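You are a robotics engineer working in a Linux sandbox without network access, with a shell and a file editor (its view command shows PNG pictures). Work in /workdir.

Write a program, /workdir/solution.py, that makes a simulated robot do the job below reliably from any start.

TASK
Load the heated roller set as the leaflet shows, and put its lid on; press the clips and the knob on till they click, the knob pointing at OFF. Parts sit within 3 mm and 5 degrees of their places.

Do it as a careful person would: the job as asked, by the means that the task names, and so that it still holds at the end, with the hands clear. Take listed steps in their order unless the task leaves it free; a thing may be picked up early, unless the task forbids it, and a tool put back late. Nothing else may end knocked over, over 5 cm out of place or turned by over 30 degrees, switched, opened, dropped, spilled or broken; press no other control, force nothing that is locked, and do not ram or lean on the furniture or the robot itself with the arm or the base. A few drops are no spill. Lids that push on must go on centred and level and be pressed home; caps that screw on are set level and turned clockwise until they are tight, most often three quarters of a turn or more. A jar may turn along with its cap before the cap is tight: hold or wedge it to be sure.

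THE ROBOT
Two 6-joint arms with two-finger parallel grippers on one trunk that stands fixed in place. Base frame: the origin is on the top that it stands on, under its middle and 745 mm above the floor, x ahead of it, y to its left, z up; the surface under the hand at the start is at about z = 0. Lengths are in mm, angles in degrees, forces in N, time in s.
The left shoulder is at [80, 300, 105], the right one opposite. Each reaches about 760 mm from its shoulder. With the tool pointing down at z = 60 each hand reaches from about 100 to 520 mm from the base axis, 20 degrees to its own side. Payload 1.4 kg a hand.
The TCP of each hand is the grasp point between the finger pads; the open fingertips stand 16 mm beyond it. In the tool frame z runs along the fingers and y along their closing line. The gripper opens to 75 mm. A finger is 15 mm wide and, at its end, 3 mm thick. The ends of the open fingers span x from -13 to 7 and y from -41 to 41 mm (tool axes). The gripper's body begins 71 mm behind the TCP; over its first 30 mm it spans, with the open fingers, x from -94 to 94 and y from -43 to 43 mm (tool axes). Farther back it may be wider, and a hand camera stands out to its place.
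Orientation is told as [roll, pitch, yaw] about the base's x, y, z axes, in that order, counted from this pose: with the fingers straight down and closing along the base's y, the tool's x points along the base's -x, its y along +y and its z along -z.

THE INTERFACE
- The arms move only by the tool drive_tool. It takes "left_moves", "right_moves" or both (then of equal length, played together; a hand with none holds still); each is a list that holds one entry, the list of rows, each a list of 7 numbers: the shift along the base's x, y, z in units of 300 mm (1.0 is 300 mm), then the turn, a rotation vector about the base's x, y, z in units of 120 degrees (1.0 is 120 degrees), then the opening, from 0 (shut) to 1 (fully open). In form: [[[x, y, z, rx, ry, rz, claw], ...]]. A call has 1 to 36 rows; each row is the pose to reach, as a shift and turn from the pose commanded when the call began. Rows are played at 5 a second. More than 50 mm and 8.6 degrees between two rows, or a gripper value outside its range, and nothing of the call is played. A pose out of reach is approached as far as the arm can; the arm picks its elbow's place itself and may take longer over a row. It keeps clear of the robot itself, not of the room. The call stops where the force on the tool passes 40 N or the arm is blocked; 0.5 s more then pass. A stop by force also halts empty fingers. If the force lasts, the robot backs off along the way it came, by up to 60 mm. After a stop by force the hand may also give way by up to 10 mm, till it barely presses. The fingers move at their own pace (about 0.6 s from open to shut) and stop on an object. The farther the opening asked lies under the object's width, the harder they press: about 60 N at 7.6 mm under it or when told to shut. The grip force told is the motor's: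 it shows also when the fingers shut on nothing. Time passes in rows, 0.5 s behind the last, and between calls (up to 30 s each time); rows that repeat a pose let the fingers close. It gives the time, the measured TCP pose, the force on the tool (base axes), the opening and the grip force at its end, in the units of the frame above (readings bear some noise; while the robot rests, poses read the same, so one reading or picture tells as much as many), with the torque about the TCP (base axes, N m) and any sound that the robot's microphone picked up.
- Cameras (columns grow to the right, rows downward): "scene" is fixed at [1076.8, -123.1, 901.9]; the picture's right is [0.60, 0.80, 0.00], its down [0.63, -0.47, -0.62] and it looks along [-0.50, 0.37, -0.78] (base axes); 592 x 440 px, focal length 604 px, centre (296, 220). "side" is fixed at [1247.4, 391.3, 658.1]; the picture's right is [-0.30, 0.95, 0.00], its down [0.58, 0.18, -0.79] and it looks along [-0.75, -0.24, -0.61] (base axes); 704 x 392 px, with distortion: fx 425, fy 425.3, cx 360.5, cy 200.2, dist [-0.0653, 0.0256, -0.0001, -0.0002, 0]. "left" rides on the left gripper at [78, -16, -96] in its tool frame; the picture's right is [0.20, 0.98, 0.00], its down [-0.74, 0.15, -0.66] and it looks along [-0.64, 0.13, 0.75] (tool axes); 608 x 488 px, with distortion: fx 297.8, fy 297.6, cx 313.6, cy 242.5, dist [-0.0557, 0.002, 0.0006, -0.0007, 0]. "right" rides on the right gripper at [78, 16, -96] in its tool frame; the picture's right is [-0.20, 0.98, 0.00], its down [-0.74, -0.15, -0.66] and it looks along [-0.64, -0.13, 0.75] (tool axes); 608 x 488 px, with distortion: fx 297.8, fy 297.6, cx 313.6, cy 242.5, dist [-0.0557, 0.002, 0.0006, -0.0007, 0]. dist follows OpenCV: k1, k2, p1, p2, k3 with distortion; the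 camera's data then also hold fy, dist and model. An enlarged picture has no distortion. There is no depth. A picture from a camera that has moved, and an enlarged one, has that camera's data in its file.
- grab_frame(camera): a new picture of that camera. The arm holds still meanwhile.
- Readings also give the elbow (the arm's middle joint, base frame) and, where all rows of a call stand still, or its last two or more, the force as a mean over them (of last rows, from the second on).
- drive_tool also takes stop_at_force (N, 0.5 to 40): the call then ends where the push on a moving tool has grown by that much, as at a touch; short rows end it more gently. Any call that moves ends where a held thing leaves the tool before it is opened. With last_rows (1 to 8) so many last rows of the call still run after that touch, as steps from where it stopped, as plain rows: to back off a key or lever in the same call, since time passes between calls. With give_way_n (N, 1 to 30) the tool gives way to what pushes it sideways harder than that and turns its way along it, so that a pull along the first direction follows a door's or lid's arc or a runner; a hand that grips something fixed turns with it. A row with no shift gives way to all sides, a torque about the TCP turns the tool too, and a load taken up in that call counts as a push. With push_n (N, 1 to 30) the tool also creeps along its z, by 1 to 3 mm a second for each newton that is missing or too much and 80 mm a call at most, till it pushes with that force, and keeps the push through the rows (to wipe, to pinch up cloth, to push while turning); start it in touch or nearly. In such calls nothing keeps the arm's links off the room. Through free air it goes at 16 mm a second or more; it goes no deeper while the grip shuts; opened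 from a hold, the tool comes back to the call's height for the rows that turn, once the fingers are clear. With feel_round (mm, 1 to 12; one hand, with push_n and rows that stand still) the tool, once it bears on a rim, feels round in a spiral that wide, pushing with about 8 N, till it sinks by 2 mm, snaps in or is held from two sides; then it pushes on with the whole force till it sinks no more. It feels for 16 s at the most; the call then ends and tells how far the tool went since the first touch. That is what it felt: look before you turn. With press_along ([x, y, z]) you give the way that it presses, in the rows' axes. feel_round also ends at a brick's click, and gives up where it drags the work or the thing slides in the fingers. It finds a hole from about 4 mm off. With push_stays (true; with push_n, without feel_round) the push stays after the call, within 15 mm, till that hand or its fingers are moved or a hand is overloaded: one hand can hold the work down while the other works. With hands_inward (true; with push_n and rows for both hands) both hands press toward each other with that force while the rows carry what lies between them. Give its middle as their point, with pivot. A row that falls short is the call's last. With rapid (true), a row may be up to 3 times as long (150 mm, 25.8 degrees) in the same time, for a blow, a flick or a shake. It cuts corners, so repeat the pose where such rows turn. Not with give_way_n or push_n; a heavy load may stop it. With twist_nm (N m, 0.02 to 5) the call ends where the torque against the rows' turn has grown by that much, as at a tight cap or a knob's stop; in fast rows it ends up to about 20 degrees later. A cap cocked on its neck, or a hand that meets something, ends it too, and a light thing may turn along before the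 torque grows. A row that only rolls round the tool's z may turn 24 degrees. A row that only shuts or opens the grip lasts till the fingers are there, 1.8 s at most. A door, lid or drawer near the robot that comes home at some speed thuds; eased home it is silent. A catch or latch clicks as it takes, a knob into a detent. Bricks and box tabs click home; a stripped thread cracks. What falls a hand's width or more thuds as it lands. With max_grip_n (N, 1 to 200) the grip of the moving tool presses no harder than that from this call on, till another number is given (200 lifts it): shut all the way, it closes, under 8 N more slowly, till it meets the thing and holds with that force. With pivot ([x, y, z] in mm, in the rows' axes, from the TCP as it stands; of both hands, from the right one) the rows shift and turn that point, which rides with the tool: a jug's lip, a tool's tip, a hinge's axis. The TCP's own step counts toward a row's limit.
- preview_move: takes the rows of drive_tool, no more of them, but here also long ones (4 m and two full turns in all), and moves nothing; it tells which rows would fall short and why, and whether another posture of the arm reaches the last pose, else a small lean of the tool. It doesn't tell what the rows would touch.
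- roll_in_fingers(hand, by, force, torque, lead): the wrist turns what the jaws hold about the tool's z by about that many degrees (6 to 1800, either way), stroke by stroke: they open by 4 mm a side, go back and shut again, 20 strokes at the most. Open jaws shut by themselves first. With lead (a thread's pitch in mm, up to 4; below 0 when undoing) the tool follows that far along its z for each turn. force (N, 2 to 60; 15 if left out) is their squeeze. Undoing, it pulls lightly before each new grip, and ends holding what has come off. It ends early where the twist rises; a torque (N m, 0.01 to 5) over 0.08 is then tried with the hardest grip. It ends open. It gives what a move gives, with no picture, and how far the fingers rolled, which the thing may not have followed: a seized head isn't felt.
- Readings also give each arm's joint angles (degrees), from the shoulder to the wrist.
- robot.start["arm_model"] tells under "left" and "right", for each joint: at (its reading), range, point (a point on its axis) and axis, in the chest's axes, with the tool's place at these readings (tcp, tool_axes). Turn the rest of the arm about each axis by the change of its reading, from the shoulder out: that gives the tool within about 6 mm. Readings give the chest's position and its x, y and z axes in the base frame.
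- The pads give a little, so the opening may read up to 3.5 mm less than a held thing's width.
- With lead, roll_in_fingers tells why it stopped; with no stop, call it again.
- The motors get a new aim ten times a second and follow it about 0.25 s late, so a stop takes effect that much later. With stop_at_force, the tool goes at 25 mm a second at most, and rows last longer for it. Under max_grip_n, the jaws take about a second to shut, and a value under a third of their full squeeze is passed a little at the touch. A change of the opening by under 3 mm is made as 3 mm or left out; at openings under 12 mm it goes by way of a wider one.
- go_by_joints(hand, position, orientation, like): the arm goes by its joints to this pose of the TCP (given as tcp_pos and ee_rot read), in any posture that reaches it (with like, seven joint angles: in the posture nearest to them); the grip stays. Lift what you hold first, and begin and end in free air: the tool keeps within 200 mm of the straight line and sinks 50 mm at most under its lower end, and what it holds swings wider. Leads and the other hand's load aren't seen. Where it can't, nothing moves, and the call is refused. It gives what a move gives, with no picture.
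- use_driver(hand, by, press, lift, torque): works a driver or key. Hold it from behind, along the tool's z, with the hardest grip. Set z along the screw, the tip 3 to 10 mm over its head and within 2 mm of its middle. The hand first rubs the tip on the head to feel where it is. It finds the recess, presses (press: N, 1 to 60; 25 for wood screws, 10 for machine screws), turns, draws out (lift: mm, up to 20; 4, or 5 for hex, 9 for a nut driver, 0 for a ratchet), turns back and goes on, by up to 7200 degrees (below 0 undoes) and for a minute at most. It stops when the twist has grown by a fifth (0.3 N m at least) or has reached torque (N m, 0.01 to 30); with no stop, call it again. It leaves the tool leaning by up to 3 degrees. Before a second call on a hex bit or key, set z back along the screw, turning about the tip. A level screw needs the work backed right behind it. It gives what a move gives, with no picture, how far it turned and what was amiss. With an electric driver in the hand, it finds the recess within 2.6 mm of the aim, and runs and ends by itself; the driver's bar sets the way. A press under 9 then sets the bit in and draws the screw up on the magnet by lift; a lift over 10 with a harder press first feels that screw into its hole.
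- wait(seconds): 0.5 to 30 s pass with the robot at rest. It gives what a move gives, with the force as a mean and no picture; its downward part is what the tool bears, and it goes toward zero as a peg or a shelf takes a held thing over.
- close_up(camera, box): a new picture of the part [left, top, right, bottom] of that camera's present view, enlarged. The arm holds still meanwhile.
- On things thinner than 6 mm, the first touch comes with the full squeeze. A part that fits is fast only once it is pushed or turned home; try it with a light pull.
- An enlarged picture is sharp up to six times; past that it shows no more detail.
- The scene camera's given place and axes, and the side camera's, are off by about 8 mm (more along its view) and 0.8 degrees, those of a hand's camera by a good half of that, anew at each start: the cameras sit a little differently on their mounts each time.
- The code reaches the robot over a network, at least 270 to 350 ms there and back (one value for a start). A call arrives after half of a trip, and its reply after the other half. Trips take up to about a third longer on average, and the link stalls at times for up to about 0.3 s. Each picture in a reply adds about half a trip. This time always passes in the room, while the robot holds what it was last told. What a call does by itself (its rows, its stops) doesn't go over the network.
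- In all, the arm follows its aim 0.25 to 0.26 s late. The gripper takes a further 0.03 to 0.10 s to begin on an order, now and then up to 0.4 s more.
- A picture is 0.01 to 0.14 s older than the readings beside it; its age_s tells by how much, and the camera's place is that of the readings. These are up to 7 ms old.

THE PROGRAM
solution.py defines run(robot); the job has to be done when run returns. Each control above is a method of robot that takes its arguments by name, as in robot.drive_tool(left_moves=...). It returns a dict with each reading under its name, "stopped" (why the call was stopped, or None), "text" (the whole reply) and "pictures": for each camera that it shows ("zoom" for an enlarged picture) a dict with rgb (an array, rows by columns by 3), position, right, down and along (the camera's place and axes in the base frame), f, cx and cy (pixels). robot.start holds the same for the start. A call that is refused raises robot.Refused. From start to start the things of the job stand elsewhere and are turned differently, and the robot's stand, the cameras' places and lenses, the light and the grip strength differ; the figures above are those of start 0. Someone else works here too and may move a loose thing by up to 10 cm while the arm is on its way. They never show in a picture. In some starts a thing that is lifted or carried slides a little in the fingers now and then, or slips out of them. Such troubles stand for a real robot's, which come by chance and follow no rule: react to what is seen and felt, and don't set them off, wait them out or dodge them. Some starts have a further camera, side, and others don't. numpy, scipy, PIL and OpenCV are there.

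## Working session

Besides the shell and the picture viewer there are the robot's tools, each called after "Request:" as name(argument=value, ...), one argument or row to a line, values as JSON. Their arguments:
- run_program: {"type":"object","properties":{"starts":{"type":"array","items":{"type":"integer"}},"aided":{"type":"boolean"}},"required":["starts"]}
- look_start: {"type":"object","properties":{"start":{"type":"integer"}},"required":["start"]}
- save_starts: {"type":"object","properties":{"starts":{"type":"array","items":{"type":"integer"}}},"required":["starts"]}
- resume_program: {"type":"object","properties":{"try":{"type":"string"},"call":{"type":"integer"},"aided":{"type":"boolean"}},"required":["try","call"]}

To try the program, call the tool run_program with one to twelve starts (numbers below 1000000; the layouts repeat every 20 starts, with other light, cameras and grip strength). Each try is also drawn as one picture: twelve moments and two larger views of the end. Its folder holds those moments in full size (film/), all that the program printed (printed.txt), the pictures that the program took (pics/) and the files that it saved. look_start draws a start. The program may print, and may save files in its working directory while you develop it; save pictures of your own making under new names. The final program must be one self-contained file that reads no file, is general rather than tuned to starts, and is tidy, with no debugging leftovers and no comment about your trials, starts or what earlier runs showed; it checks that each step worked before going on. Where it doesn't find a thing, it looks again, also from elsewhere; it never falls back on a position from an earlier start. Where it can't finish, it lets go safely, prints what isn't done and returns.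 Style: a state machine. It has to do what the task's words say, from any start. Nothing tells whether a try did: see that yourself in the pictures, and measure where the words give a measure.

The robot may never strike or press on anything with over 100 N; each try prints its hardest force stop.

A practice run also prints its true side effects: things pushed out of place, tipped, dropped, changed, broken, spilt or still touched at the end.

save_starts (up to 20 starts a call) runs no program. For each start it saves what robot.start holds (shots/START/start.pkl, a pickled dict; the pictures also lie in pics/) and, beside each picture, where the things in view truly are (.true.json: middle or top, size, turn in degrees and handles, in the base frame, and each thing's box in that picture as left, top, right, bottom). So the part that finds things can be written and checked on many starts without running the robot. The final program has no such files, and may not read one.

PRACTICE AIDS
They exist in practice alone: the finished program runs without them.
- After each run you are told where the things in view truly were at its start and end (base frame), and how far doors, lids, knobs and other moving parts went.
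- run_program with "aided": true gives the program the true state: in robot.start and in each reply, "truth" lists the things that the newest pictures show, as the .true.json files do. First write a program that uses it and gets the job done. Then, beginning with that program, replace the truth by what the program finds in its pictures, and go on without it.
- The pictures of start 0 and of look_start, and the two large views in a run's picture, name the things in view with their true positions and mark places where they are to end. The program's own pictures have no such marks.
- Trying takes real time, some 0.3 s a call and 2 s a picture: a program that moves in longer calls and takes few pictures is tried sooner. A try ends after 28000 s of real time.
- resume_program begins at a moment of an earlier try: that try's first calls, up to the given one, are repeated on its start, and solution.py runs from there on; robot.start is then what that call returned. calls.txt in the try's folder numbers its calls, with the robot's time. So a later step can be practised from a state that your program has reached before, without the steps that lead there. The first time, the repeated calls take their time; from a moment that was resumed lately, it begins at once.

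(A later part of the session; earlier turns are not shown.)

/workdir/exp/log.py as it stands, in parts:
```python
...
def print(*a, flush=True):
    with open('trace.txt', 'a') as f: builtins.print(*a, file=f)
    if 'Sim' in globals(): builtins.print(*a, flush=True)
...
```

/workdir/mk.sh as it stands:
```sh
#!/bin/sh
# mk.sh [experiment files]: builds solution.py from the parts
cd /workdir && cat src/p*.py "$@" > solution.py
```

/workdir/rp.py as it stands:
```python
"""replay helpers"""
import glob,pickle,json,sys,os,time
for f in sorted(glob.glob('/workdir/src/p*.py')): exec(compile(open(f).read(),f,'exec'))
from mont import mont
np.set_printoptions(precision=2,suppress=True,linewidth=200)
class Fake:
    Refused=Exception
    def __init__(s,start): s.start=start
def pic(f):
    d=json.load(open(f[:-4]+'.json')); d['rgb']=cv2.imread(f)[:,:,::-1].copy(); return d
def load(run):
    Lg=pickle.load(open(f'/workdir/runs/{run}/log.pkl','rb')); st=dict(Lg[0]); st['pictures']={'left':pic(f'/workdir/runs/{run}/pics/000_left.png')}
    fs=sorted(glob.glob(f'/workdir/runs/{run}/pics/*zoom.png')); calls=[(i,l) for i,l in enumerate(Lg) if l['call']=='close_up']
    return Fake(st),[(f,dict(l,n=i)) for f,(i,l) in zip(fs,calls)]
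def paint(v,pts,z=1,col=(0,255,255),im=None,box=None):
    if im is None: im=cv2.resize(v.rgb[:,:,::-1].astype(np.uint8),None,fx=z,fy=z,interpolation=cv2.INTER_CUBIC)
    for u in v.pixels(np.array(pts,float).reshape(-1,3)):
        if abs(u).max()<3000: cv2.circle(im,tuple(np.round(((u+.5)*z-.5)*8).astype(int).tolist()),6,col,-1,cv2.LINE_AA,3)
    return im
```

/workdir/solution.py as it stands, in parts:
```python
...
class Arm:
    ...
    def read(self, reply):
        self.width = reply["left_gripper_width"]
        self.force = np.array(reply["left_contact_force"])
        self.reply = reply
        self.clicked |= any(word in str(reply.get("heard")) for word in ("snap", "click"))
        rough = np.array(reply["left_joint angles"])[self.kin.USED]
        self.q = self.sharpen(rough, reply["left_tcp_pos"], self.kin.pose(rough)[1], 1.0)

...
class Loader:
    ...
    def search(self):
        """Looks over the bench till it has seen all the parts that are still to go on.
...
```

```bash
cd /workdir && ./mk.sh && python3 - <<'EOF'
import ast,re,collections
src=open('solution.py').read(); t=ast.parse(src)
words=collections.Counter(re.findall(r'[A-Za-z_]\w*',src))
names=set()
for n in ast.walk(t):
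    if isinstance(n,(ast.FunctionDef,ast.ClassDef)): names.add(n.name)
    if isinstance(n,ast.Name) and isinstance(n.ctx,ast.Store): names.add(n.id)
    if isinstance(n,ast.Attribute) and isinstance(n.ctx,ast.Store): names.add(n.attr)
    if isinstance(n,ast.alias): names.add(n.asname or n.name)
print('used once:',[n for n in names if words[n]<2])
for f in ast.walk(t):
    if isinstance(f,ast.FunctionDef):
        loads={n.id for n in ast.walk(f) if isinstance(n,ast.Name) and isinstance(n.ctx,ast.Load)}
        st={n.id for n in ast.walk(f) if isinstance(n,ast.Name) and isinstance(n.ctx,ast.Store)}|{a.arg for a in f.args.args}
        u=st-loads-{'_','self'}
        if u: print(f.name,u)
print([l for l in src.splitlines() if re.search(r'print\(|open\(|truth|pickle|#',l)])
print(max(map(len,src.splitlines())),len(src.splitlines()))
EOF
cat src/p3_vision.py | sed -n 1,250p
```

```text
used once: ['__matmul__', 'PURPLE', '__getitem__', '__add__']
edges {'eye'}
['    # Sections through a finger: z, least x, greatest x, thickness.', '    # Where the camera looks for parts: x, y, heading, lean, distance.', '            print("Not done:", ", ".join(job.name for job in self.jobs))', '            print(f"{state.__name__}: {trouble}")', '    # Finding things', '    # Fetching a part', '    # Things that lie far', '    # Carrying a part', '    # Putting it on', '    # Troubles and the end']
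100 2174


PURPLE, PINK, TEAL, BRIGHT, DARK, TINT, ANY = range(7)
HUES = (268, 338, 176)


def tint(rgb):
    """How much green is missing: what the clear lid does to whatever is seen through it."""
    return 3 * (rgb[..., 0] + rgb[..., 2] - 2 * rgb[..., 1]) / (rgb.sum(-1) + 30)


class View:
    """An undistorted picture of the hand camera, with the arm's state when it was taken."""

    def __init__(self, picture, q, load, width):
        self.rgb = picture["rgb"].astype(np.float32)
        self.focal = picture["f"]
        self.centre = np.array([picture["cx"], picture["cy"]]) - 0.5
        self.size = np.array(self.rgb.shape[1::-1])
        self.q, self.load, self.width = q, load, width
        self.place = self.axes = self.tool = self.free = None
        self.heater_due = self.heater_seen = False

    def pixels(self, points):
        local = (points - self.place) @ self.axes
        return local[..., :2] / np.maximum(local[..., 2:], 1) * self.focal + self.centre

    @staticmethod
    def sample(image, pixels):
        if not pixels.size:
            return np.zeros(pixels.shape[:-1] + image.shape[2:])
        grid = pixels.astype(np.float32).reshape(len(pixels), -1, 2)
        values = cv2.remap(image, grid[..., 0], grid[..., 1], cv2.INTER_LINEAR)
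        return values.reshape(pixels.shape[:-1] + image.shape[2:])

    def shows(self, points):
        """Which points lie in the picture and clear of the gripper."""
        return self.sample(self.free, self.pixels(points)[:, None])[:, 0] > 0.99

    def mask(self, outlines):
        """Marks the picture as free but for its margin and some convex bodies."""
        self.free = np.zeros(self.rgb.shape[:2], np.float32)
        self.free[5:-5, 5:-5] = 1
        for corners in outlines:
            hull = cv2.convexHull(np.int32(self.pixels(corners)))
            cv2.fillConvexPoly(self.free, hull, 0)
            cv2.polylines(self.free, [hull], True, 0, int(3 + self.focal / 60))

    @cached_property
    def colours(self):
        """How much each pixel looks purple, pink and teal, from 0 to 1."""
        rgb = cv2.GaussianBlur(self.rgb, (0, 0), 1.2)
        coarse = rgb[::6, ::6].reshape(-1, 3)
        grey = (coarse.min(1) > 0.72 * coarse.max(1)) & (abs(coarse.mean(1) - 150) < 95)
        cast = np.median(coarse[grey] / coarse[grey].mean(1)[:, None], 0) if grey.any() else 1
        hue, chroma, value = cv2.split(cv2.cvtColor(np.float32(rgb / cast), cv2.COLOR_RGB2HSV))
        vivid = np.clip((chroma * value / (value + 12) - 0.14) / 0.14, 0, 1)
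        return np.dstack([vivid * np.clip((32 - abs(wrap(hue - middle))) / 12, 0, 1)
                          for middle in HUES])

    @cached_property
    def traits(self):
        """One picture for each kind of edge, higher on the edge's inner side."""
        light = 2 * np.log(cv2.GaussianBlur(self.rgb.max(2), (0, 0), 0.8) + 10)
        return [*cv2.split(self.colours), light, -light - 3 * self.colours.max(2),
                2.5 * tint(cv2.GaussianBlur(self.rgb, (0, 0), 1.2))]

    def normals(self, edges):
        """The edges' outward normals in the picture."""
        at = self.pixels(edges[:, :3])
        along, outward = (self.pixels(edges[:, :3] + 0.1 * edges[:, k:k + 3]) - at for k in (3, 6))
        normal = along[:, ::-1] * [-1, 1] / (norm(along)[:, None] + 1e-12)
        return normal * np.where((normal * outward).sum(1) < 0, -1, 1)[:, None]

    def votes(self, edges, shifts, gap):
        """How well the edges show when moved by each shift, judged a gap to either side."""
        edges = edges[edges[:, 9] != ANY]
        at = self.pixels(edges[:, :3] + shifts[:, None])
        depth = max((edges[:, :3].mean(0) - self.place) @ self.axes[:, 2], 40)
        across = self.normals(edges) * max(1.5, gap * self.focal / depth)
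        drop = np.zeros(at.shape[:2])
        for kind in np.unique(edges[:, 9]).astype(int):
            these = edges[:, 9] == kind
            drop[:, these] = (self.sample(self.traits[kind], at[:, these] - across[these])
                              - self.sample(self.traits[kind], at[:, these] + across[these]))
        return (np.clip(drop, -0.5, 1) * self.sample(self.free, at)).mean(1)

    def measure(self, edges, reach):
        """Looks for each edge across its predicted place.

        Gives the edges' normals in the picture, where each was found, and whether it was.
        """
        at, normal = self.pixels(edges[:, :3]), self.normals(edges)
        along = normal[:, ::-1] * [-1, 1]
        far = int(np.ceil(reach))
        steps = np.arange(-far - 3, far + 4)
        line = at[:, None] + steps[:, None] * normal[:, None]
        profile = sum(self.sample(self.rgb, line + k * along[:, None]) for k in (-1, 0, 1)) / 3
        red, green, blue = np.moveaxis(profile, -1, 0)
        total = red + green + blue + 30
        light = 0.7 * np.log(total)
        traits = np.stack([3 * (blue - green) / total, 2 * (red - green) / total,
                           2.4 * (green - red) / total, light, -light, tint(profile)], -1)
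        drops = traits[:, 2:-4] - traits[:, 4:-2]
        drops = np.dstack([drops, norm(drops[..., :4])])
        each = np.arange(len(edges))
        drops = drops[each, :, edges[:, 9].astype(int)]
        share = abs(steps[3:-3]) / (reach + 0.5)
        best = (drops * (1 - 0.5 * share ** 2) * (share < 1)).argmax(1)
        window = profile[each[:, None], best[:, None] + np.arange(7)]
        inner, outer = window[:, :2].mean(1), window[:, 5:].mean(1)
        contrast = (inner - outer)[:, None]
        mix = ((window - outer[:, None]) * contrast).sum(-1) / ((contrast ** 2).sum(-1) + 1e-6)
        offset = best - far + np.clip(np.clip(mix[:, 1:6], -0.2, 1.2).sum(1) - 2.5, -1.5, 1.5)
        return normal, at + offset[:, None] * normal, drops[each, best] > 0.06


class Sighting:
    """Where a view shows some edges of a thing, looked for within a reach of pixels."""

    def __init__(self, view, thing, edges, reach, slack=0.15):
        normals, found, strong = view.measure(edges, reach)
        self.view, self.thing, self.reach, self.sought = view, thing, reach, len(edges)
        self.points = thing.local(edges[strong, :3])
        self.normals, self.found = normals[strong], found[strong]
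        self.slack = np.broadcast_to(slack, len(edges))[strong]

    def misses(self, pivot):
        """How many pixels each edge is off now, and how that changes as the thing shifts,
        and turns about a pivot. Also the edges' robust weights; many count as fewer.
        """
        view, points = self.view, self.thing.world(self.points)
        local = (points - view.place) @ view.axes
        slope = np.c_[self.normals, -(self.normals * local[:, :2]).sum(1) / local[:, 2]]
        gradient = (slope * view.focal / local[:, 2:]) @ view.axes.T
        miss = ((view.pixels(points) - self.found) * self.normals).sum(1)
        noise = np.hypot(max(0.4, self.reach / 5), self.slack * norm(gradient))
        weights = 1 / (noise ** 2 + miss ** 2) / max(1, len(miss) / 80)
        return miss, np.c_[gradient, np.radians(np.cross(points - pivot, gradient))], weights


def edge_rows(points, along, outward, kind):
    """Edge samples, one a row: point, direction, outward normal, kind of contrast."""
    return np.c_[points, points * 0 + along, points * 0 + outward, np.full(len(points), kind)]


def circle(middle, radius, count, kind):
    outward = turn(2, np.arange(count) * 360 / count)[..., 0]
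    return edge_rows(middle + radius * outward, np.cross(Z, outward), outward, kind)


def segment(start, end, outward, count, kind):
    start, end = np.array(start, float), np.array(end, float)
    points = np.linspace(start, end, 2 * count + 1)[1::2]
    return edge_rows(points, (end - start) / norm(end - start), outward, kind)


def rim(middle, radius, count, kind, eye, facing):
    """The part of a cylinder's top (facing 1) or bottom (-1) rim that outlines it."""
    edges = circle(middle, radius, count, kind)
    side_seen = ((eye - edges[:, :3]) * edges[:, 6:9]).sum(1) > 0
    edges[:, 8] = facing
    return edges[side_seen != ((eye[2] - middle[2]) * facing > 0)]


def outline(corners, spacing, kind, eye):
    """The outline of a convex body, given by points on it, as seen from the eye."""
    sight = np.clip(eye, corners.min(0), corners.max(0)) - eye + 1e-6
    local = (corners - eye) @ np.linalg.svd(sight[None])[2].T
    flat = local[:, 1:] / np.maximum(abs(local[:, :1]), 1)
    loop = corners[cv2.convexHull(np.float32(flat), returnPoints=False)[:, 0]]
    sides = np.roll(loop, -1, axis=0) - loop
    lengths = norm(sides)
    ends = np.cumsum(lengths)
    marks = np.arange(spacing / 2, ends[-1], spacing)
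    index = np.searchsorted(ends, marks)
    along = sides[index] / lengths[index, None]
    points = loop[index] + along * (marks - (ends - lengths)[index])[:, None]
    outward = np.cross(points - eye, along)
    outward *= (np.sign(((points - corners.mean(0)) * outward).sum(1)) / norm(outward))[:, None]
    return edge_rows(points, along, outward, kind)


def rounded(core, levels):
    """Points on a body whose level sections are a rectangle, grown by a radius at each height."""
    ways = turn(2, np.arange(7.5, 360, 15))[..., 0]
    return np.vstack([np.sign(ways) * [*core, 0] + radius * ways + z * Z for z, radius in levels])


def prism(profile, half, spacing, kind, eye):
    """Where an anticlockwise profile in x and z, drawn out along y, turns away from the eye."""
    corners = np.insert(np.array(profile, float), 1, 0, axis=1)
    sides = np.roll(corners, -1, axis=0) - corners
    normals = np.cross(Y, sides) / norm(sides)[:, None]
    seen = ((eye - corners) * normals).sum(1) > 0
    edges = []
    for i, (corner, side, normal) in enumerate(zip(corners, sides, normals)):
        if seen[i] != seen[i - 1]:
            edges.append(segment(corner - half * Y, corner + half * Y, normal + normals[i - 1],
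                                 int(2 * half / spacing), kind))
        for end in (-1, 1):
            if norm(side) > spacing and seen[i] != (eye[1] * end > half):
                start = corner + end * half * Y
                edges.append(segment(start, start + side, normal + end * Y,
                                     int(norm(side) / spacing), kind))
    return np.vstack(edges)


def flanks(foot, radius, height, count, kind, eye):
    """The two outlines of an upright cylinder, as seen from the eye."""
    sight = (eye - foot)[:2]
    half = np.degrees(np.arccos(min(1, radius / (norm(sight) + 1e-9))))
    sides = turn(2, bearing(sight) + np.array([half, -half]))[..., 0]
    return np.vstack([segment(foot + radius * side, foot + radius * side + height * Z,
                              side, count, kind) for side in sides])


def box(x, y, z):
    """A solid from its spans: middle, half sizes, and whether it is round."""
    spans = np.array([x, y, z], float)
    return np.r_[spans.mean(1), np.ptp(spans, axis=1) / 2, 0]


def cylinder(x, y, radius, z):
    return np.array([x, y, np.mean(z), radius, radius, np.ptp(z) / 2, 1])


def distances(points, solids):
    """Signed distance from points to the nearest of some solids."""
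    offset = abs(points[..., None, :] - solids[:, :3])
    is_round = solids[:, 6] > 0
    offset[..., is_round, 0] = norm(offset[..., is_round, :2])
    offset[..., is_round, 1] = -1e3
    offset -= solids[:, 3:6]
    return (norm(np.maximum(offset, 0)) + np.minimum(offset.max(-1), 0)).min(-1)


def shaded(points, eye, solids, grow):
    """Which points have one of the solids, grown by some mm, between them and the eye."""
    half = np.maximum(solids[:, 3:6] + grow, 0.05)
    start, way = points[:, None] - solids[:, :3], (eye - points)[:, None] + 1e-9
    faces = np.stack([(-half - start) / way, (half - start) / way])
    a, b = (way[..., :2] ** 2).sum(-1), (start * way)[..., :2].sum(-1)
    root = np.sqrt(np.maximum(b * b - a * ((start[..., :2] ** 2).sum(-1) - half[:, 0] ** 2), 0))
    is_round = solids[:, 6] > 0
    enter = np.maximum(faces.min(0).max(-1), np.where(is_round, (-b - root) / a, 0))
    leave = np.minimum(faces.max(0).min(-1), np.where(is_round, (root - b) / a, 1))
    return (np.minimum(leave, 1) > np.maximum(enter, 0)).any(1)
```

```bash
cd /workdir && OMP_NUM_THREADS=1 DRY=/tmp/dryf timeout 400 python3 sim.py 3 2>&1 | grep -v '^SIM' | tail -4 | cut -c1-200; ./mk.sh; cp solution.py final_033.py; md5sum solution.py; tail -4 solution.py
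```

```text
   SIM released lid off [-177.18    1.37  -42.97] tilt 0.2 yaw 78.5 t 789
   SIM grasp lid [-295.18  -36.63    9.  ] side -0.1 lean 48 heading -110
   SIM released lid off [-0.24 -0.35 -2.23] tilt 0.1 yaw 179.9 t 835
sim time 853 pics 142 calls 460 cpu 54
56d3db88c7a2835263990459c01ab731  solution.py

def run(robot):
    loader = Loader(robot)
    loader.run(loader.find_heater)
```

Request:
run_program(
  starts=[100,101,103,104,106,107,108,109,110,111,112,115],
)

```text
start 100: the program ran to its end; ended at 1182 s after 597 calls; force stops 0; side effects: none; picture: runs/033_start100/film.png
truly, at the start (base frame, mm): roller heater middle [552.0, 121.0, 53.0], turned -179.0 degrees; large roller middle [345.0, 258.0, 40.0], turned -179.0 degrees; large roller middle [280.0, 191.0, 40.0], turned -179.0 degrees; large roller middle [215.0, 124.0, 40.0], turned -179.0 degrees; roller lid middle [827.0, 166.0, 57.0], turned -89.0 degrees; large roller middle [348.0, 60.0, 40.0], turned -179.0 degrees; medium roller middle [279.0, 257.0, 40.0], turned -179.0 degrees; medium roller middle [214.0, 190.0, 40.0], turned -179.0 degrees; medium roller middle [347.0, 126.0, 40.0], turned -179.0 degrees; medium roller middle [282.0, 59.0, 40.0], turned -179.0 degrees; small roller middle [213.0, 256.0, 40.0], turned -179.0 degrees; small roller middle [346.0, 192.0, 40.0], turned -179.0 degrees; small roller middle [281.0, 125.0, 40.0], turned -179.0 degrees; small roller middle [217.0, 58.0, 40.0], turned -179.0 degrees; roller clip middle [670.0, 268.0, 27.0], turned -174.0 degrees; roller clip middle [610.0, 267.0, 27.0], turned 173.0 degrees
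truly, at the end (base frame, mm): roller heater middle [552.0, 121.0, 53.0], turned -179.0 degrees; large roller middle [670.0, 71.0, 82.0], turned -168.0 degrees; large roller middle [617.0, 70.0, 82.0], turned 141.0 degrees; large roller middle [514.0, 69.0, 82.0], turned -133.0 degrees; roller lid middle [590.0, 121.0, 99.0], turned 1.0 degrees; large roller middle [565.0, 70.0, 82.0], turned 154.0 degrees; medium roller middle [669.0, 123.0, 82.0], turned -106.0 degrees; medium roller middle [513.0, 121.0, 82.0], turned -103.0 degrees; medium roller middle [617.0, 123.0, 82.0], turned -127.0 degrees; medium roller middle [564.0, 121.0, 82.0], turned 145.0 degrees; small roller middle [512.0, 173.0, 82.0], turned 112.0 degrees; small roller middle [564.0, 174.0, 82.0], turned -173.0 degrees; small roller middle [668.0, 175.0, 82.0], turned -154.0 degrees; small roller middle [615.0, 174.0, 82.0], turned -145.0 degrees; roller clip middle [434.0, 149.0, 69.0], turned -178.0 degrees; roller clip middle [435.0, 115.0, 69.0], turned -179.0 degrees
align: the hand does not come to its place
align: the hand does not come to its place

start 101: the program ran to its end; ended at 1013 s after 526 calls; force stops 0; side effects: none; picture: runs/033_start101/film.png
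truly, at the start (base frame, mm): roller heater middle [553.0, 137.0, 53.0], turned 180.0 degrees; large roller middle [349.0, 278.0, 40.0], turned 180.0 degrees; large roller middle [283.0, 213.0, 40.0], turned 180.0 degrees; large roller middle [216.0, 147.0, 40.0], turned 180.0 degrees; roller lid middle [829.0, 175.0, 57.0], turned -90.0 degrees; large roller middle [348.0, 80.0, 40.0], turned 180.0 degrees; medium roller middle [283.0, 279.0, 40.0], turned 180.0 degrees; medium roller middle [217.0, 213.0, 40.0], turned 180.0 degrees; medium roller middle [348.0, 146.0, 40.0], turned 180.0 degrees; medium roller middle [282.0, 81.0, 40.0], turned 180.0 degrees; small roller middle [217.0, 279.0, 40.0], turned 180.0 degrees; small roller middle [349.0, 212.0, 40.0], turned 180.0 degrees; small roller middle [282.0, 147.0, 40.0], turned 180.0 degrees; small roller middle [216.0, 81.0, 40.0], turned 180.0 degrees; roller clip middle [674.0, 281.0, 27.0], turned -175.0 degrees; roller clip middle [614.0, 281.0, 27.0], turned 172.0 degrees
truly, at the end (base frame, mm): roller heater middle [553.0, 137.0, 53.0], turned 180.0 degrees; large roller middle [669.0, 84.0, 82.0], turned 177.0 degrees; large roller middle [564.0, 85.0, 82.0], turned 152.0 degrees; large roller middle [512.0, 85.0, 82.0], turned 100.0 degrees; roller lid middle [590.0, 136.0, 99.0], turned 0.0 degrees; large roller middle [618.0, 84.0, 82.0], turned 144.0 degrees; medium roller middle [669.0, 136.0, 82.0], turned -128.0 degrees; medium roller middle [513.0, 137.0, 82.0], turned -125.0 degrees; medium roller middle [565.0, 136.0, 82.0], turned -128.0 degrees; medium roller middle [617.0, 137.0, 82.0], turned 145.0 degrees; small roller middle [514.0, 189.0, 82.0], turned 115.0 degrees; small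 roller middle [669.0, 188.0, 82.0], turned 172.0 degrees; small roller middle [565.0, 189.0, 82.0], turned -176.0 degrees; small roller middle [618.0, 188.0, 82.0], turned -145.0 degrees; roller clip middle [435.0, 168.0, 69.0], turned -179.0 degrees; roller clip middle [435.0, 134.0, 69.0], turned -180.0 degrees

start 103: the program ran to its end; ended at 1130 s after 562 calls; force stops 0; side effects: none; picture: runs/033_start103/film.png
truly, at the start (base frame, mm): roller heater middle [549.0, 124.0, 53.0], turned -179.0 degrees; large roller middle [342.0, 260.0, 40.0], turned -179.0 degrees; large roller middle [277.0, 193.0, 40.0], turned -179.0 degrees; large roller middle [212.0, 126.0, 40.0], turned -179.0 degrees; roller lid middle [823.0, 168.0, 57.0], turned -89.0 degrees; large roller middle [345.0, 62.0, 40.0], turned -179.0 degrees; medium roller middle [276.0, 259.0, 40.0], turned -179.0 degrees; medium roller middle [211.0, 192.0, 40.0], turned -179.0 degrees; medium roller middle [344.0, 128.0, 40.0], turned -179.0 degrees; medium roller middle [279.0, 61.0, 40.0], turned -179.0 degrees; small roller middle [210.0, 258.0, 40.0], turned -179.0 degrees; small roller middle [343.0, 194.0, 40.0], turned -179.0 degrees; small roller middle [278.0, 127.0, 40.0], turned -179.0 degrees; small roller middle [213.0, 60.0, 40.0], turned -179.0 degrees; roller clip middle [666.0, 271.0, 27.0], turned -174.0 degrees; roller clip middle [606.0, 270.0, 27.0], turned 173.0 degrees
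truly, at the end (base frame, mm): roller heater middle [549.0, 124.0, 53.0], turned -179.0 degrees; large roller middle [666.0, 74.0, 82.0], turned -150.0 degrees; large roller middle [614.0, 73.0, 82.0], turned 147.0 degrees; large roller middle [510.0, 71.0, 82.0], turned -121.0 degrees; roller lid middle [587.0, 124.0, 99.0], turned 1.0 degrees; large roller middle [562.0, 72.0, 82.0], turned 135.0 degrees; medium roller middle [665.0, 126.0, 82.0], turned -114.0 degrees; medium roller middle [614.0, 125.0, 82.0], turned -112.0 degrees; medium roller middle [509.0, 123.0, 82.0], turned 175.0 degrees; medium roller middle [561.0, 124.0, 82.0], turned -119.0 degrees; small roller middle [508.0, 175.0, 82.0], turned -100.0 degrees; small roller middle [560.0, 176.0, 82.0], turned 172.0 degrees; small roller middle [664.0, 178.0, 82.0], turned -168.0 degrees; small roller middle [612.0, 177.0, 82.0], turned -143.0 degrees; roller clip middle [431.0, 151.0, 69.0], turned -179.0 degrees; roller clip middle [431.0, 117.0, 69.0], turned -178.0 degrees

start 104: the program ran to its end; ended at 1420 s after 675 calls; force stops 0; side effects: none; picture: runs/033_start104/film.png
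truly, at the start (base frame, mm): roller heater middle [553.0, 117.0, 53.0], turned -178.0 degrees; large roller middle [343.0, 249.0, 40.0], turned -178.0 degrees; large roller middle [280.0, 180.0, 40.0], turned -178.0 degrees; large roller middle [216.0, 112.0, 40.0], turned -178.0 degrees; roller lid middle [827.0, 167.0, 57.0], turned -88.0 degrees; large roller middle [351.0, 51.0, 40.0], turned -178.0 degrees; medium roller middle [277.0, 246.0, 40.0], turned -178.0 degrees; medium roller middle [214.0, 178.0, 40.0], turned -178.0 degrees; medium roller middle [348.0, 117.0, 40.0], turned -178.0 degrees; medium roller middle [285.0, 48.0, 40.0], turned -178.0 degrees; small roller middle [211.0, 244.0, 40.0], turned -178.0 degrees; small roller middle [346.0, 183.0, 40.0], turned -178.0 degrees; small roller middle [282.0, 114.0, 40.0], turned -178.0 degrees; small roller middle [219.0, 46.0, 40.0], turned -178.0 degrees; roller clip middle [668.0, 266.0, 27.0], turned -173.0 degrees; roller clip middle [608.0, 264.0, 27.0], turned 174.0 degrees
truly, at the end (base frame, mm): roller heater middle [540.0, 144.0, 53.0], turned -178.0 degrees; large roller middle [657.0, 95.0, 82.0], turned -167.0 degrees; large roller middle [502.0, 91.0, 82.0], turned 30.0 degrees; large roller middle [553.0, 92.0, 82.0], turned -121.0 degrees; roller lid middle [784.0, 274.0, 57.0], turned -91.0 degrees; large roller middle [606.0, 94.0, 82.0], turned -107.0 degrees; medium roller middle [604.0, 146.0, 82.0], turned 147.0 degrees; medium roller middle [500.0, 143.0, 82.0], turned -102.0 degrees; medium roller middle [656.0, 147.0, 82.0], turned 175.0 degrees; medium roller middle [552.0, 145.0, 82.0], turned -155.0 degrees; small roller middle [551.0, 197.0, 82.0], turned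 117.0 degrees; small roller middle [603.0, 198.0, 82.0], turned 178.0 degrees; small roller middle [499.0, 195.0, 82.0], turned -98.0 degrees; small roller middle [655.0, 200.0, 82.0], turned -124.0 degrees; roller clip middle [423.0, 137.0, 69.0], turned -178.0 degrees; roller clip middle [608.0, 264.0, 27.0], turned 174.0 degrees
calibrate: the heater is not where it was
carry: the arm was stopped: stopped in row 9 (left hand): the held thing left the tool; the commanded pose is now the measured one
carry: the large roller is not between the fingers as it should be
carry: the large roller is not between the fingers as it should be
align: the hand does not come to its place
make_room: the clip is out of reach
make_room: the clip is out of reach
make_room: the clip is out of reach
make_room: the clip is out of reach
make_room: the clip is out of reach
make_room: the clip is out of reach
make_room: the clip is out of reach
make_room: the clip is out of reach
make_room: the clip is out of reach
make_room: the clip is out of reach
Not done: clip, clip, knob, lid

start 106: the program ran to its end; ended at 1036 s after 525 calls; force stops 0; side effects: none; picture: runs/033_start106/film.png
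truly, at the start (base frame, mm): roller heater middle [546.0, 123.0, 53.0], turned 178.0 degrees; large roller middle [346.0, 269.0, 40.0], turned 178.0 degrees; large roller middle [278.0, 206.0, 40.0], turned 178.0 degrees; large roller middle [210.0, 142.0, 40.0], turned 178.0 degrees; roller lid middle [822.0, 154.0, 57.0], turned -92.0 degrees; large roller middle [339.0, 72.0, 40.0], turned 178.0 degrees; medium roller middle [280.0, 272.0, 40.0], turned 178.0 degrees; medium roller middle [212.0, 208.0, 40.0], turned 178.0 degrees; medium roller middle [341.0, 137.0, 40.0], turned 178.0 degrees; medium roller middle [273.0, 74.0, 40.0], turned 178.0 degrees; small roller middle [214.0, 274.0, 40.0], turned 178.0 degrees; small roller middle [344.0, 203.0, 40.0], turned 178.0 degrees; small roller middle [276.0, 140.0, 40.0], turned 178.0 degrees; small roller middle [207.0, 76.0, 40.0], turned 178.0 degrees; roller clip middle [671.0, 264.0, 27.0], turned -177.0 degrees; roller clip middle [611.0, 266.0, 27.0], turned 170.0 degrees
truly, at the end (base frame, mm): roller heater middle [546.0, 123.0, 53.0], turned 178.0 degrees; large roller middle [660.0, 66.0, 82.0], turned -160.0 degrees; large roller middle [608.0, 69.0, 82.0], turned 145.0 degrees; large roller middle [556.0, 70.0, 82.0], turned -138.0 degrees; roller lid middle [583.0, 122.0, 99.0], turned -2.0 degrees; large roller middle [504.0, 72.0, 82.0], turned 133.0 degrees; medium roller middle [662.0, 119.0, 82.0], turned -120.0 degrees; medium roller middle [506.0, 124.0, 82.0], turned -118.0 degrees; medium roller middle [610.0, 121.0, 82.0], turned -125.0 degrees; medium roller middle [558.0, 123.0, 82.0], turned 158.0 degrees; small roller middle [508.0, 176.0, 82.0], turned -120.0 degrees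; small roller middle [560.0, 175.0, 82.0], turned -173.0 degrees; small roller middle [612.0, 172.0, 82.0], turned -161.0 degrees; small roller middle [663.0, 171.0, 82.0], turned -150.0 degrees; roller clip middle [429.0, 157.0, 69.0], turned 179.0 degrees; roller clip middle [428.0, 123.0, 69.0], turned 180.0 degrees

start 107: the program ran to its end; ended at 1032 s after 537 calls; force stops 0; side effects: none; picture: runs/033_start107/film.png
truly, at the start (base frame, mm): roller heater middle [551.0, 112.0, 53.0], turned 180.0 degrees; large roller middle [347.0, 253.0, 40.0], turned 180.0 degrees; large roller middle [280.0, 187.0, 40.0], turned 180.0 degrees; large roller middle [214.0, 121.0, 40.0], turned 180.0 degrees; roller lid middle [826.0, 151.0, 57.0], turned -90.0 degrees; large roller middle [346.0, 55.0, 40.0], turned 180.0 degrees; medium roller middle [281.0, 253.0, 40.0], turned 180.0 degrees; medium roller middle [214.0, 187.0, 40.0], turned 180.0 degrees; medium roller middle [346.0, 121.0, 40.0], turned 180.0 degrees; medium roller middle [280.0, 55.0, 40.0], turned 180.0 degrees; small roller middle [215.0, 253.0, 40.0], turned 180.0 degrees; small roller middle [346.0, 187.0, 40.0], turned 180.0 degrees; small roller middle [280.0, 121.0, 40.0], turned 180.0 degrees; small roller middle [214.0, 55.0, 40.0], turned 180.0 degrees; roller clip middle [672.0, 257.0, 27.0], turned -175.0 degrees; roller clip middle [612.0, 257.0, 27.0], turned 172.0 degrees
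truly, at the end (base frame, mm): roller heater middle [551.0, 112.0, 53.0], turned 180.0 degrees; large roller middle [666.0, 59.0, 82.0], turned -143.0 degrees; large roller middle [615.0, 60.0, 82.0], turned 146.0 degrees; large roller middle [510.0, 60.0, 82.0], turned 102.0 degrees; roller lid middle [588.0, 112.0, 99.0], turned 0.0 degrees; large roller middle [563.0, 60.0, 82.0], turned 135.0 degrees; medium roller middle [667.0, 111.0, 82.0], turned -130.0 degrees; medium roller middle [511.0, 113.0, 82.0], turned -107.0 degrees; medium roller middle [615.0, 112.0, 82.0], turned -126.0 degrees; medium roller middle [563.0, 112.0, 82.0], turned 147.0 degrees; small roller middle [511.0, 164.0, 82.0], turned -100.0 degrees; small roller middle [563.0, 164.0, 82.0], turned -165.0 degrees; small roller middle [615.0, 164.0, 82.0], turned -155.0 degrees; small roller middle [667.0, 164.0, 82.0], turned -141.0 degrees; roller clip middle [433.0, 142.0, 69.0], turned 179.0 degrees; roller clip middle [433.0, 108.0, 69.0], turned 180.0 degrees

start 108: the program ran to its end; ended at 1037 s after 524 calls; force stops 0; side effects: none; picture: runs/033_start108/film.png
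truly, at the start (base frame, mm): roller heater middle [547.0, 131.0, 53.0], turned 179.0 degrees; large roller middle [344.0, 274.0, 40.0], turned 179.0 degrees; large roller middle [277.0, 209.0, 40.0], turned 179.0 degrees; large roller middle [210.0, 144.0, 40.0], turned 179.0 degrees; roller lid middle [823.0, 166.0, 57.0], turned -91.0 degrees; large roller middle [341.0, 76.0, 40.0], turned 179.0 degrees; medium roller middle [278.0, 275.0, 40.0], turned 179.0 degrees; medium roller middle [211.0, 210.0, 40.0], turned 179.0 degrees; medium roller middle [342.0, 142.0, 40.0], turned 179.0 degrees; medium roller middle [275.0, 77.0, 40.0], turned 179.0 degrees; small roller middle [212.0, 276.0, 40.0], turned 179.0 degrees; small roller middle [343.0, 208.0, 40.0], turned 179.0 degrees; small roller middle [276.0, 143.0, 40.0], turned 179.0 degrees; small roller middle [209.0, 78.0, 40.0], turned 179.0 degrees; roller clip middle [669.0, 274.0, 27.0], turned -176.0 degrees; roller clip middle [609.0, 275.0, 27.0], turned 171.0 degrees
truly, at the end (base frame, mm): roller heater middle [547.0, 131.0, 53.0], turned 179.0 degrees; large roller middle [662.0, 77.0, 82.0], turned 170.0 degrees; large roller middle [558.0, 78.0, 82.0], turned 139.0 degrees; large roller middle [506.0, 80.0, 82.0], turned 100.0 degrees; roller lid middle [585.0, 131.0, 99.0], turned -1.0 degrees; large roller middle [610.0, 78.0, 82.0], turned 157.0 degrees; medium roller middle [663.0, 129.0, 82.0], turned -122.0 degrees; medium roller middle [507.0, 131.0, 82.0], turned -112.0 degrees; medium roller middle [611.0, 130.0, 82.0], turned -115.0 degrees; medium roller middle [559.0, 131.0, 82.0], turned -153.0 degrees; small roller middle [508.0, 183.0, 82.0], turned -125.0 degrees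; small roller middle [560.0, 182.0, 82.0], turned -179.0 degrees; small roller middle [664.0, 181.0, 82.0], turned -170.0 degrees; small roller middle [612.0, 182.0, 82.0], turned -125.0 degrees; roller clip middle [430.0, 162.0, 69.0], turned 179.0 degrees; roller clip middle [429.0, 128.0, 69.0], turned 179.0 degrees

start 109: the program ran to its end; ended at 1045 s after 515 calls; force stops 0; side effects: none; picture: runs/033_start109/film.png
truly, at the start (base frame, mm): roller heater middle [544.0, 128.0, 53.0], turned 179.0 degrees; large roller middle [341.0, 272.0, 40.0], turned 179.0 degrees; large roller middle [274.0, 207.0, 40.0], turned 179.0 degrees; large roller middle [207.0, 142.0, 40.0], turned 179.0 degrees; roller lid middle [819.0, 163.0, 57.0], turned -91.0 degrees; large roller middle [337.0, 74.0, 40.0], turned 179.0 degrees; medium roller middle [275.0, 273.0, 40.0], turned 179.0 degrees; medium roller middle [208.0, 208.0, 40.0], turned 179.0 degrees; medium roller middle [339.0, 140.0, 40.0], turned 179.0 degrees; medium roller middle [272.0, 75.0, 40.0], turned 179.0 degrees; small roller middle [209.0, 274.0, 40.0], turned 179.0 degrees; small roller middle [340.0, 206.0, 40.0], turned 179.0 degrees; small roller middle [273.0, 141.0, 40.0], turned 179.0 degrees; small roller middle [206.0, 76.0, 40.0], turned 179.0 degrees; roller clip middle [666.0, 271.0, 27.0], turned -176.0 degrees; roller clip middle [606.0, 272.0, 27.0], turned 171.0 degrees
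truly, at the end (base frame, mm): roller heater middle [543.0, 128.0, 53.0], turned 179.0 degrees; large roller middle [659.0, 74.0, 82.0], turned 176.0 degrees; large roller middle [554.0, 76.0, 82.0], turned 147.0 degrees; large roller middle [502.0, 77.0, 82.0], turned 100.0 degrees; roller lid middle [583.0, 126.0, 99.0], turned -1.0 degrees; large roller middle [606.0, 76.0, 82.0], turned 144.0 degrees; medium roller middle [659.0, 126.0, 82.0], turned -112.0 degrees; medium roller middle [504.0, 129.0, 82.0], turned -131.0 degrees; medium roller middle [608.0, 127.0, 82.0], turned -115.0 degrees; medium roller middle [555.0, 128.0, 82.0], turned -169.0 degrees; small roller middle [505.0, 181.0, 82.0], turned 98.0 degrees; small roller middle [660.0, 178.0, 82.0], turned 167.0 degrees; small roller middle [609.0, 180.0, 82.0], turned -160.0 degrees; small roller middle [556.0, 180.0, 82.0], turned -125.0 degrees; roller clip middle [426.0, 160.0, 69.0], turned -180.0 degrees; roller clip middle [425.0, 126.0, 69.0], turned 180.0 degrees

start 110: the program ran to its end; ended at 1102 s after 563 calls; force stops 0; side effects: none; picture: runs/033_start110/film.png
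truly, at the start (base frame, mm): roller heater middle [554.0, 125.0, 53.0], turned -179.0 degrees; large roller middle [347.0, 262.0, 40.0], turned -179.0 degrees; large roller middle [282.0, 195.0, 40.0], turned -179.0 degrees; large roller middle [216.0, 128.0, 40.0], turned -179.0 degrees; roller lid middle [828.0, 169.0, 57.0], turned -89.0 degrees; large roller middle [349.0, 64.0, 40.0], turned -179.0 degrees; medium roller middle [281.0, 261.0, 40.0], turned -179.0 degrees; medium roller middle [216.0, 194.0, 40.0], turned -179.0 degrees; medium roller middle [348.0, 130.0, 40.0], turned -179.0 degrees; medium roller middle [283.0, 63.0, 40.0], turned -179.0 degrees; small roller middle [215.0, 260.0, 40.0], turned -179.0 degrees; small roller middle [347.0, 196.0, 40.0], turned -179.0 degrees; small roller middle [282.0, 129.0, 40.0], turned -179.0 degrees; small roller middle [217.0, 62.0, 40.0], turned -179.0 degrees; roller clip middle [671.0, 271.0, 27.0], turned -174.0 degrees; roller clip middle [611.0, 271.0, 27.0], turned 173.0 degrees
truly, at the end (base frame, mm): roller heater middle [554.0, 125.0, 53.0], turned -179.0 degrees; large roller middle [671.0, 74.0, 82.0], turned -133.0 degrees; large roller middle [618.0, 74.0, 82.0], turned -112.0 degrees; large roller middle [515.0, 72.0, 82.0], turned -129.0 degrees; roller lid middle [591.0, 125.0, 99.0], turned 0.0 degrees; large roller middle [566.0, 73.0, 82.0], turned 145.0 degrees; medium roller middle [669.0, 126.0, 82.0], turned -121.0 degrees; medium roller middle [618.0, 125.0, 82.0], turned -120.0 degrees; medium roller middle [514.0, 124.0, 82.0], turned 177.0 degrees; medium roller middle [565.0, 125.0, 82.0], turned -109.0 degrees; small roller middle [513.0, 176.0, 82.0], turned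 -127.0 degrees; small roller middle [565.0, 177.0, 82.0], turned -174.0 degrees; small roller middle [669.0, 179.0, 82.0], turned -159.0 degrees; small roller middle [616.0, 178.0, 82.0], turned -143.0 degrees; roller clip middle [435.0, 153.0, 69.0], turned -179.0 degrees; roller clip middle [436.0, 119.0, 69.0], turned -179.0 degrees

start 111: the program ran to its end; ended at 1174 s after 579 calls; force stops 1, the hardest at 40 N; side effects: none; picture: runs/033_start111/film.png
truly, at the start (base frame, mm): roller heater middle [552.0, 132.0, 53.0], turned 178.0 degrees; large roller middle [351.0, 277.0, 40.0], turned 178.0 degrees; large roller middle [283.0, 213.0, 40.0], turned 178.0 degrees; large roller middle [215.0, 149.0, 40.0], turned 178.0 degrees; roller lid middle [828.0, 164.0, 57.0], turned -92.0 degrees; large roller middle [345.0, 79.0, 40.0], turned 178.0 degrees; medium roller middle [285.0, 279.0, 40.0], turned 178.0 degrees; medium roller middle [217.0, 215.0, 40.0], turned 178.0 degrees; medium roller middle [347.0, 145.0, 40.0], turned 178.0 degrees; medium roller middle [279.0, 81.0, 40.0], turned 178.0 degrees; small roller middle [219.0, 280.0, 40.0], turned 178.0 degrees; small roller middle [349.0, 211.0, 40.0], turned 178.0 degrees; small roller middle [281.0, 147.0, 40.0], turned 178.0 degrees; small roller middle [213.0, 83.0, 40.0], turned 178.0 degrees; roller clip middle [676.0, 273.0, 27.0], turned -177.0 degrees; roller clip middle [616.0, 275.0, 27.0], turned 170.0 degrees
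truly, at the end (base frame, mm): roller heater middle [552.0, 132.0, 53.0], turned 178.0 degrees; large roller middle [666.0, 77.0, 82.0], turned -155.0 degrees; large roller middle [510.0, 81.0, 82.0], turned 144.0 degrees; large roller middle [615.0, 78.0, 82.0], turned -131.0 degrees; roller lid middle [588.0, 129.0, 99.0], turned -1.0 degrees; large roller middle [562.0, 79.0, 82.0], turned 153.0 degrees; medium roller middle [616.0, 131.0, 82.0], turned 140.0 degrees; medium roller middle [667.0, 129.0, 82.0], turned 120.0 degrees; medium roller middle [512.0, 133.0, 82.0], turned -180.0 degrees; medium roller middle [564.0, 131.0, 82.0], turned -125.0 degrees; small roller middle [513.0, 184.0, 82.0], turned 146.0 degrees; small roller middle [565.0, 183.0, 82.0], turned 179.0 degrees; small roller middle [669.0, 181.0, 82.0], turned -170.0 degrees; small roller middle [617.0, 182.0, 82.0], turned -149.0 degrees; roller clip middle [435.0, 165.0, 69.0], turned 179.0 degrees; roller clip middle [434.0, 131.0, 69.0], turned 179.0 degrees
grasp: the fingers did not close on the small roller
align: the arm was stopped: stopped in row 5 (left hand): the held thing left the tool; the commanded pose is now the measured one

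start 112: the program ran to its end; ended at 1496 s after 654 calls; force stops 0; side effects: none; picture: runs/033_start112/film.png
truly, at the start (base frame, mm): roller heater middle [548.0, 119.0, 53.0], turned -179.0 degrees; large roller middle [341.0, 256.0, 40.0], turned -179.0 degrees; large roller middle [276.0, 190.0, 40.0], turned -179.0 degrees; large roller middle [211.0, 123.0, 40.0], turned -179.0 degrees; roller lid middle [823.0, 162.0, 57.0], turned -89.0 degrees; large roller middle [344.0, 58.0, 40.0], turned -179.0 degrees; medium roller middle [275.0, 256.0, 40.0], turned -179.0 degrees; medium roller middle [210.0, 189.0, 40.0], turned -179.0 degrees; medium roller middle [343.0, 124.0, 40.0], turned -179.0 degrees; medium roller middle [278.0, 58.0, 40.0], turned -179.0 degrees; small roller middle [209.0, 255.0, 40.0], turned -179.0 degrees; small roller middle [342.0, 190.0, 40.0], turned -179.0 degrees; small roller middle [277.0, 124.0, 40.0], turned -179.0 degrees; small roller middle [212.0, 57.0, 40.0], turned -179.0 degrees; roller clip middle [666.0, 265.0, 27.0], turned -174.0 degrees; roller clip middle [606.0, 265.0, 27.0], turned 173.0 degrees
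truly, at the end (base frame, mm): roller heater middle [548.0, 119.0, 53.0], turned -179.0 degrees; large roller middle [509.0, 66.0, 82.0], turned 68.0 degrees; large roller middle [613.0, 68.0, 82.0], turned -123.0 degrees; large roller middle [665.0, 68.0, 82.0], turned -73.0 degrees; roller lid middle [793.0, 245.0, 57.0], turned -92.0 degrees; large roller middle [561.0, 67.0, 82.0], turned -129.0 degrees; medium roller middle [664.0, 120.0, 82.0], turned -108.0 degrees; medium roller middle [508.0, 118.0, 82.0], turned -121.0 degrees; medium roller middle [613.0, 120.0, 82.0], turned -117.0 degrees; medium roller middle [560.0, 120.0, 82.0], turned 149.0 degrees; small roller middle [508.0, 170.0, 82.0], turned -118.0 degrees; small roller middle [559.0, 170.0, 82.0], turned -176.0 degrees; small roller middle [664.0, 173.0, 82.0], turned -166.0 degrees; small roller middle [611.0, 172.0, 82.0], turned -133.0 degrees; roller clip middle [431.0, 79.0, 69.0], turned -179.0 degrees; roller clip middle [431.0, 45.0, 69.0], turned -178.0 degrees
hook: the arm was stopped: stopped in row 6 (left hand): the held thing left the tool; the commanded pose is now the measured one
align: the hand does not come to its place
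make_room: the clip is out of reach
approach: the clip is not where it was
search: no clip was found
make_room: the clip is out of reach
search: no clip was found
search: no clip was found
search: no clip was found
search: no clip was found
search: no clip was found
make_room: the clip is out of reach
make_room: the clip is out of reach
search: no clip was found
make_room: the clip is out of reach
Not done: clip, knob, lid

start 115: the program ran to its end; ended at 1082 s after 561 calls; force stops 0; side effects: none; picture: runs/033_start115/film.png
truly, at the start (base frame, mm): roller heater middle [550.0, 142.0, 53.0], turned 180.0 degrees; large roller middle [345.0, 282.0, 40.0], turned -180.0 degrees; large roller middle [279.0, 216.0, 40.0], turned 180.0 degrees; large roller middle [213.0, 150.0, 40.0], turned 180.0 degrees; roller lid middle [825.0, 182.0, 57.0], turned -90.0 degrees; large roller middle [345.0, 84.0, 40.0], turned 180.0 degrees; medium roller middle [279.0, 282.0, 40.0], turned -180.0 degrees; medium roller middle [213.0, 216.0, 40.0], turned 180.0 degrees; medium roller middle [345.0, 150.0, 40.0], turned 180.0 degrees; medium roller middle [279.0, 84.0, 40.0], turned 180.0 degrees; small roller middle [213.0, 282.0, 40.0], turned -180.0 degrees; small roller middle [345.0, 216.0, 40.0], turned 180.0 degrees; small roller middle [279.0, 150.0, 40.0], turned 180.0 degrees; small roller middle [213.0, 84.0, 40.0], turned 180.0 degrees; roller clip middle [670.0, 287.0, 27.0], turned -175.0 degrees; roller clip middle [610.0, 287.0, 27.0], turned 172.0 degrees
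truly, at the end (base frame, mm): roller heater middle [550.0, 142.0, 53.0], turned -180.0 degrees; large roller middle [666.0, 90.0, 82.0], turned -159.0 degrees; large roller middle [615.0, 90.0, 82.0], turned 148.0 degrees; large roller middle [509.0, 90.0, 82.0], turned 100.0 degrees; roller lid middle [587.0, 141.0, 99.0], turned -180.0 degrees; large roller middle [562.0, 90.0, 82.0], turned 152.0 degrees; medium roller middle [666.0, 142.0, 82.0], turned -134.0 degrees; medium roller middle [510.0, 142.0, 82.0], turned -118.0 degrees; medium roller middle [614.0, 142.0, 82.0], turned -114.0 degrees; medium roller middle [561.0, 142.0, 82.0], turned -167.0 degrees; small roller middle [510.0, 194.0, 82.0], turned -116.0 degrees; small roller middle [562.0, 194.0, 82.0], turned -171.0 degrees; small roller middle [614.0, 194.0, 82.0], turned -150.0 degrees; small roller middle [665.0, 194.0, 82.0], turned -137.0 degrees; roller clip middle [432.0, 172.0, 69.0], turned -180.0 degrees; roller clip middle [432.0, 138.0, 69.0], turned -180.0 degrees
align: the hand does not come to its place
press: a finger landed on the clip
```

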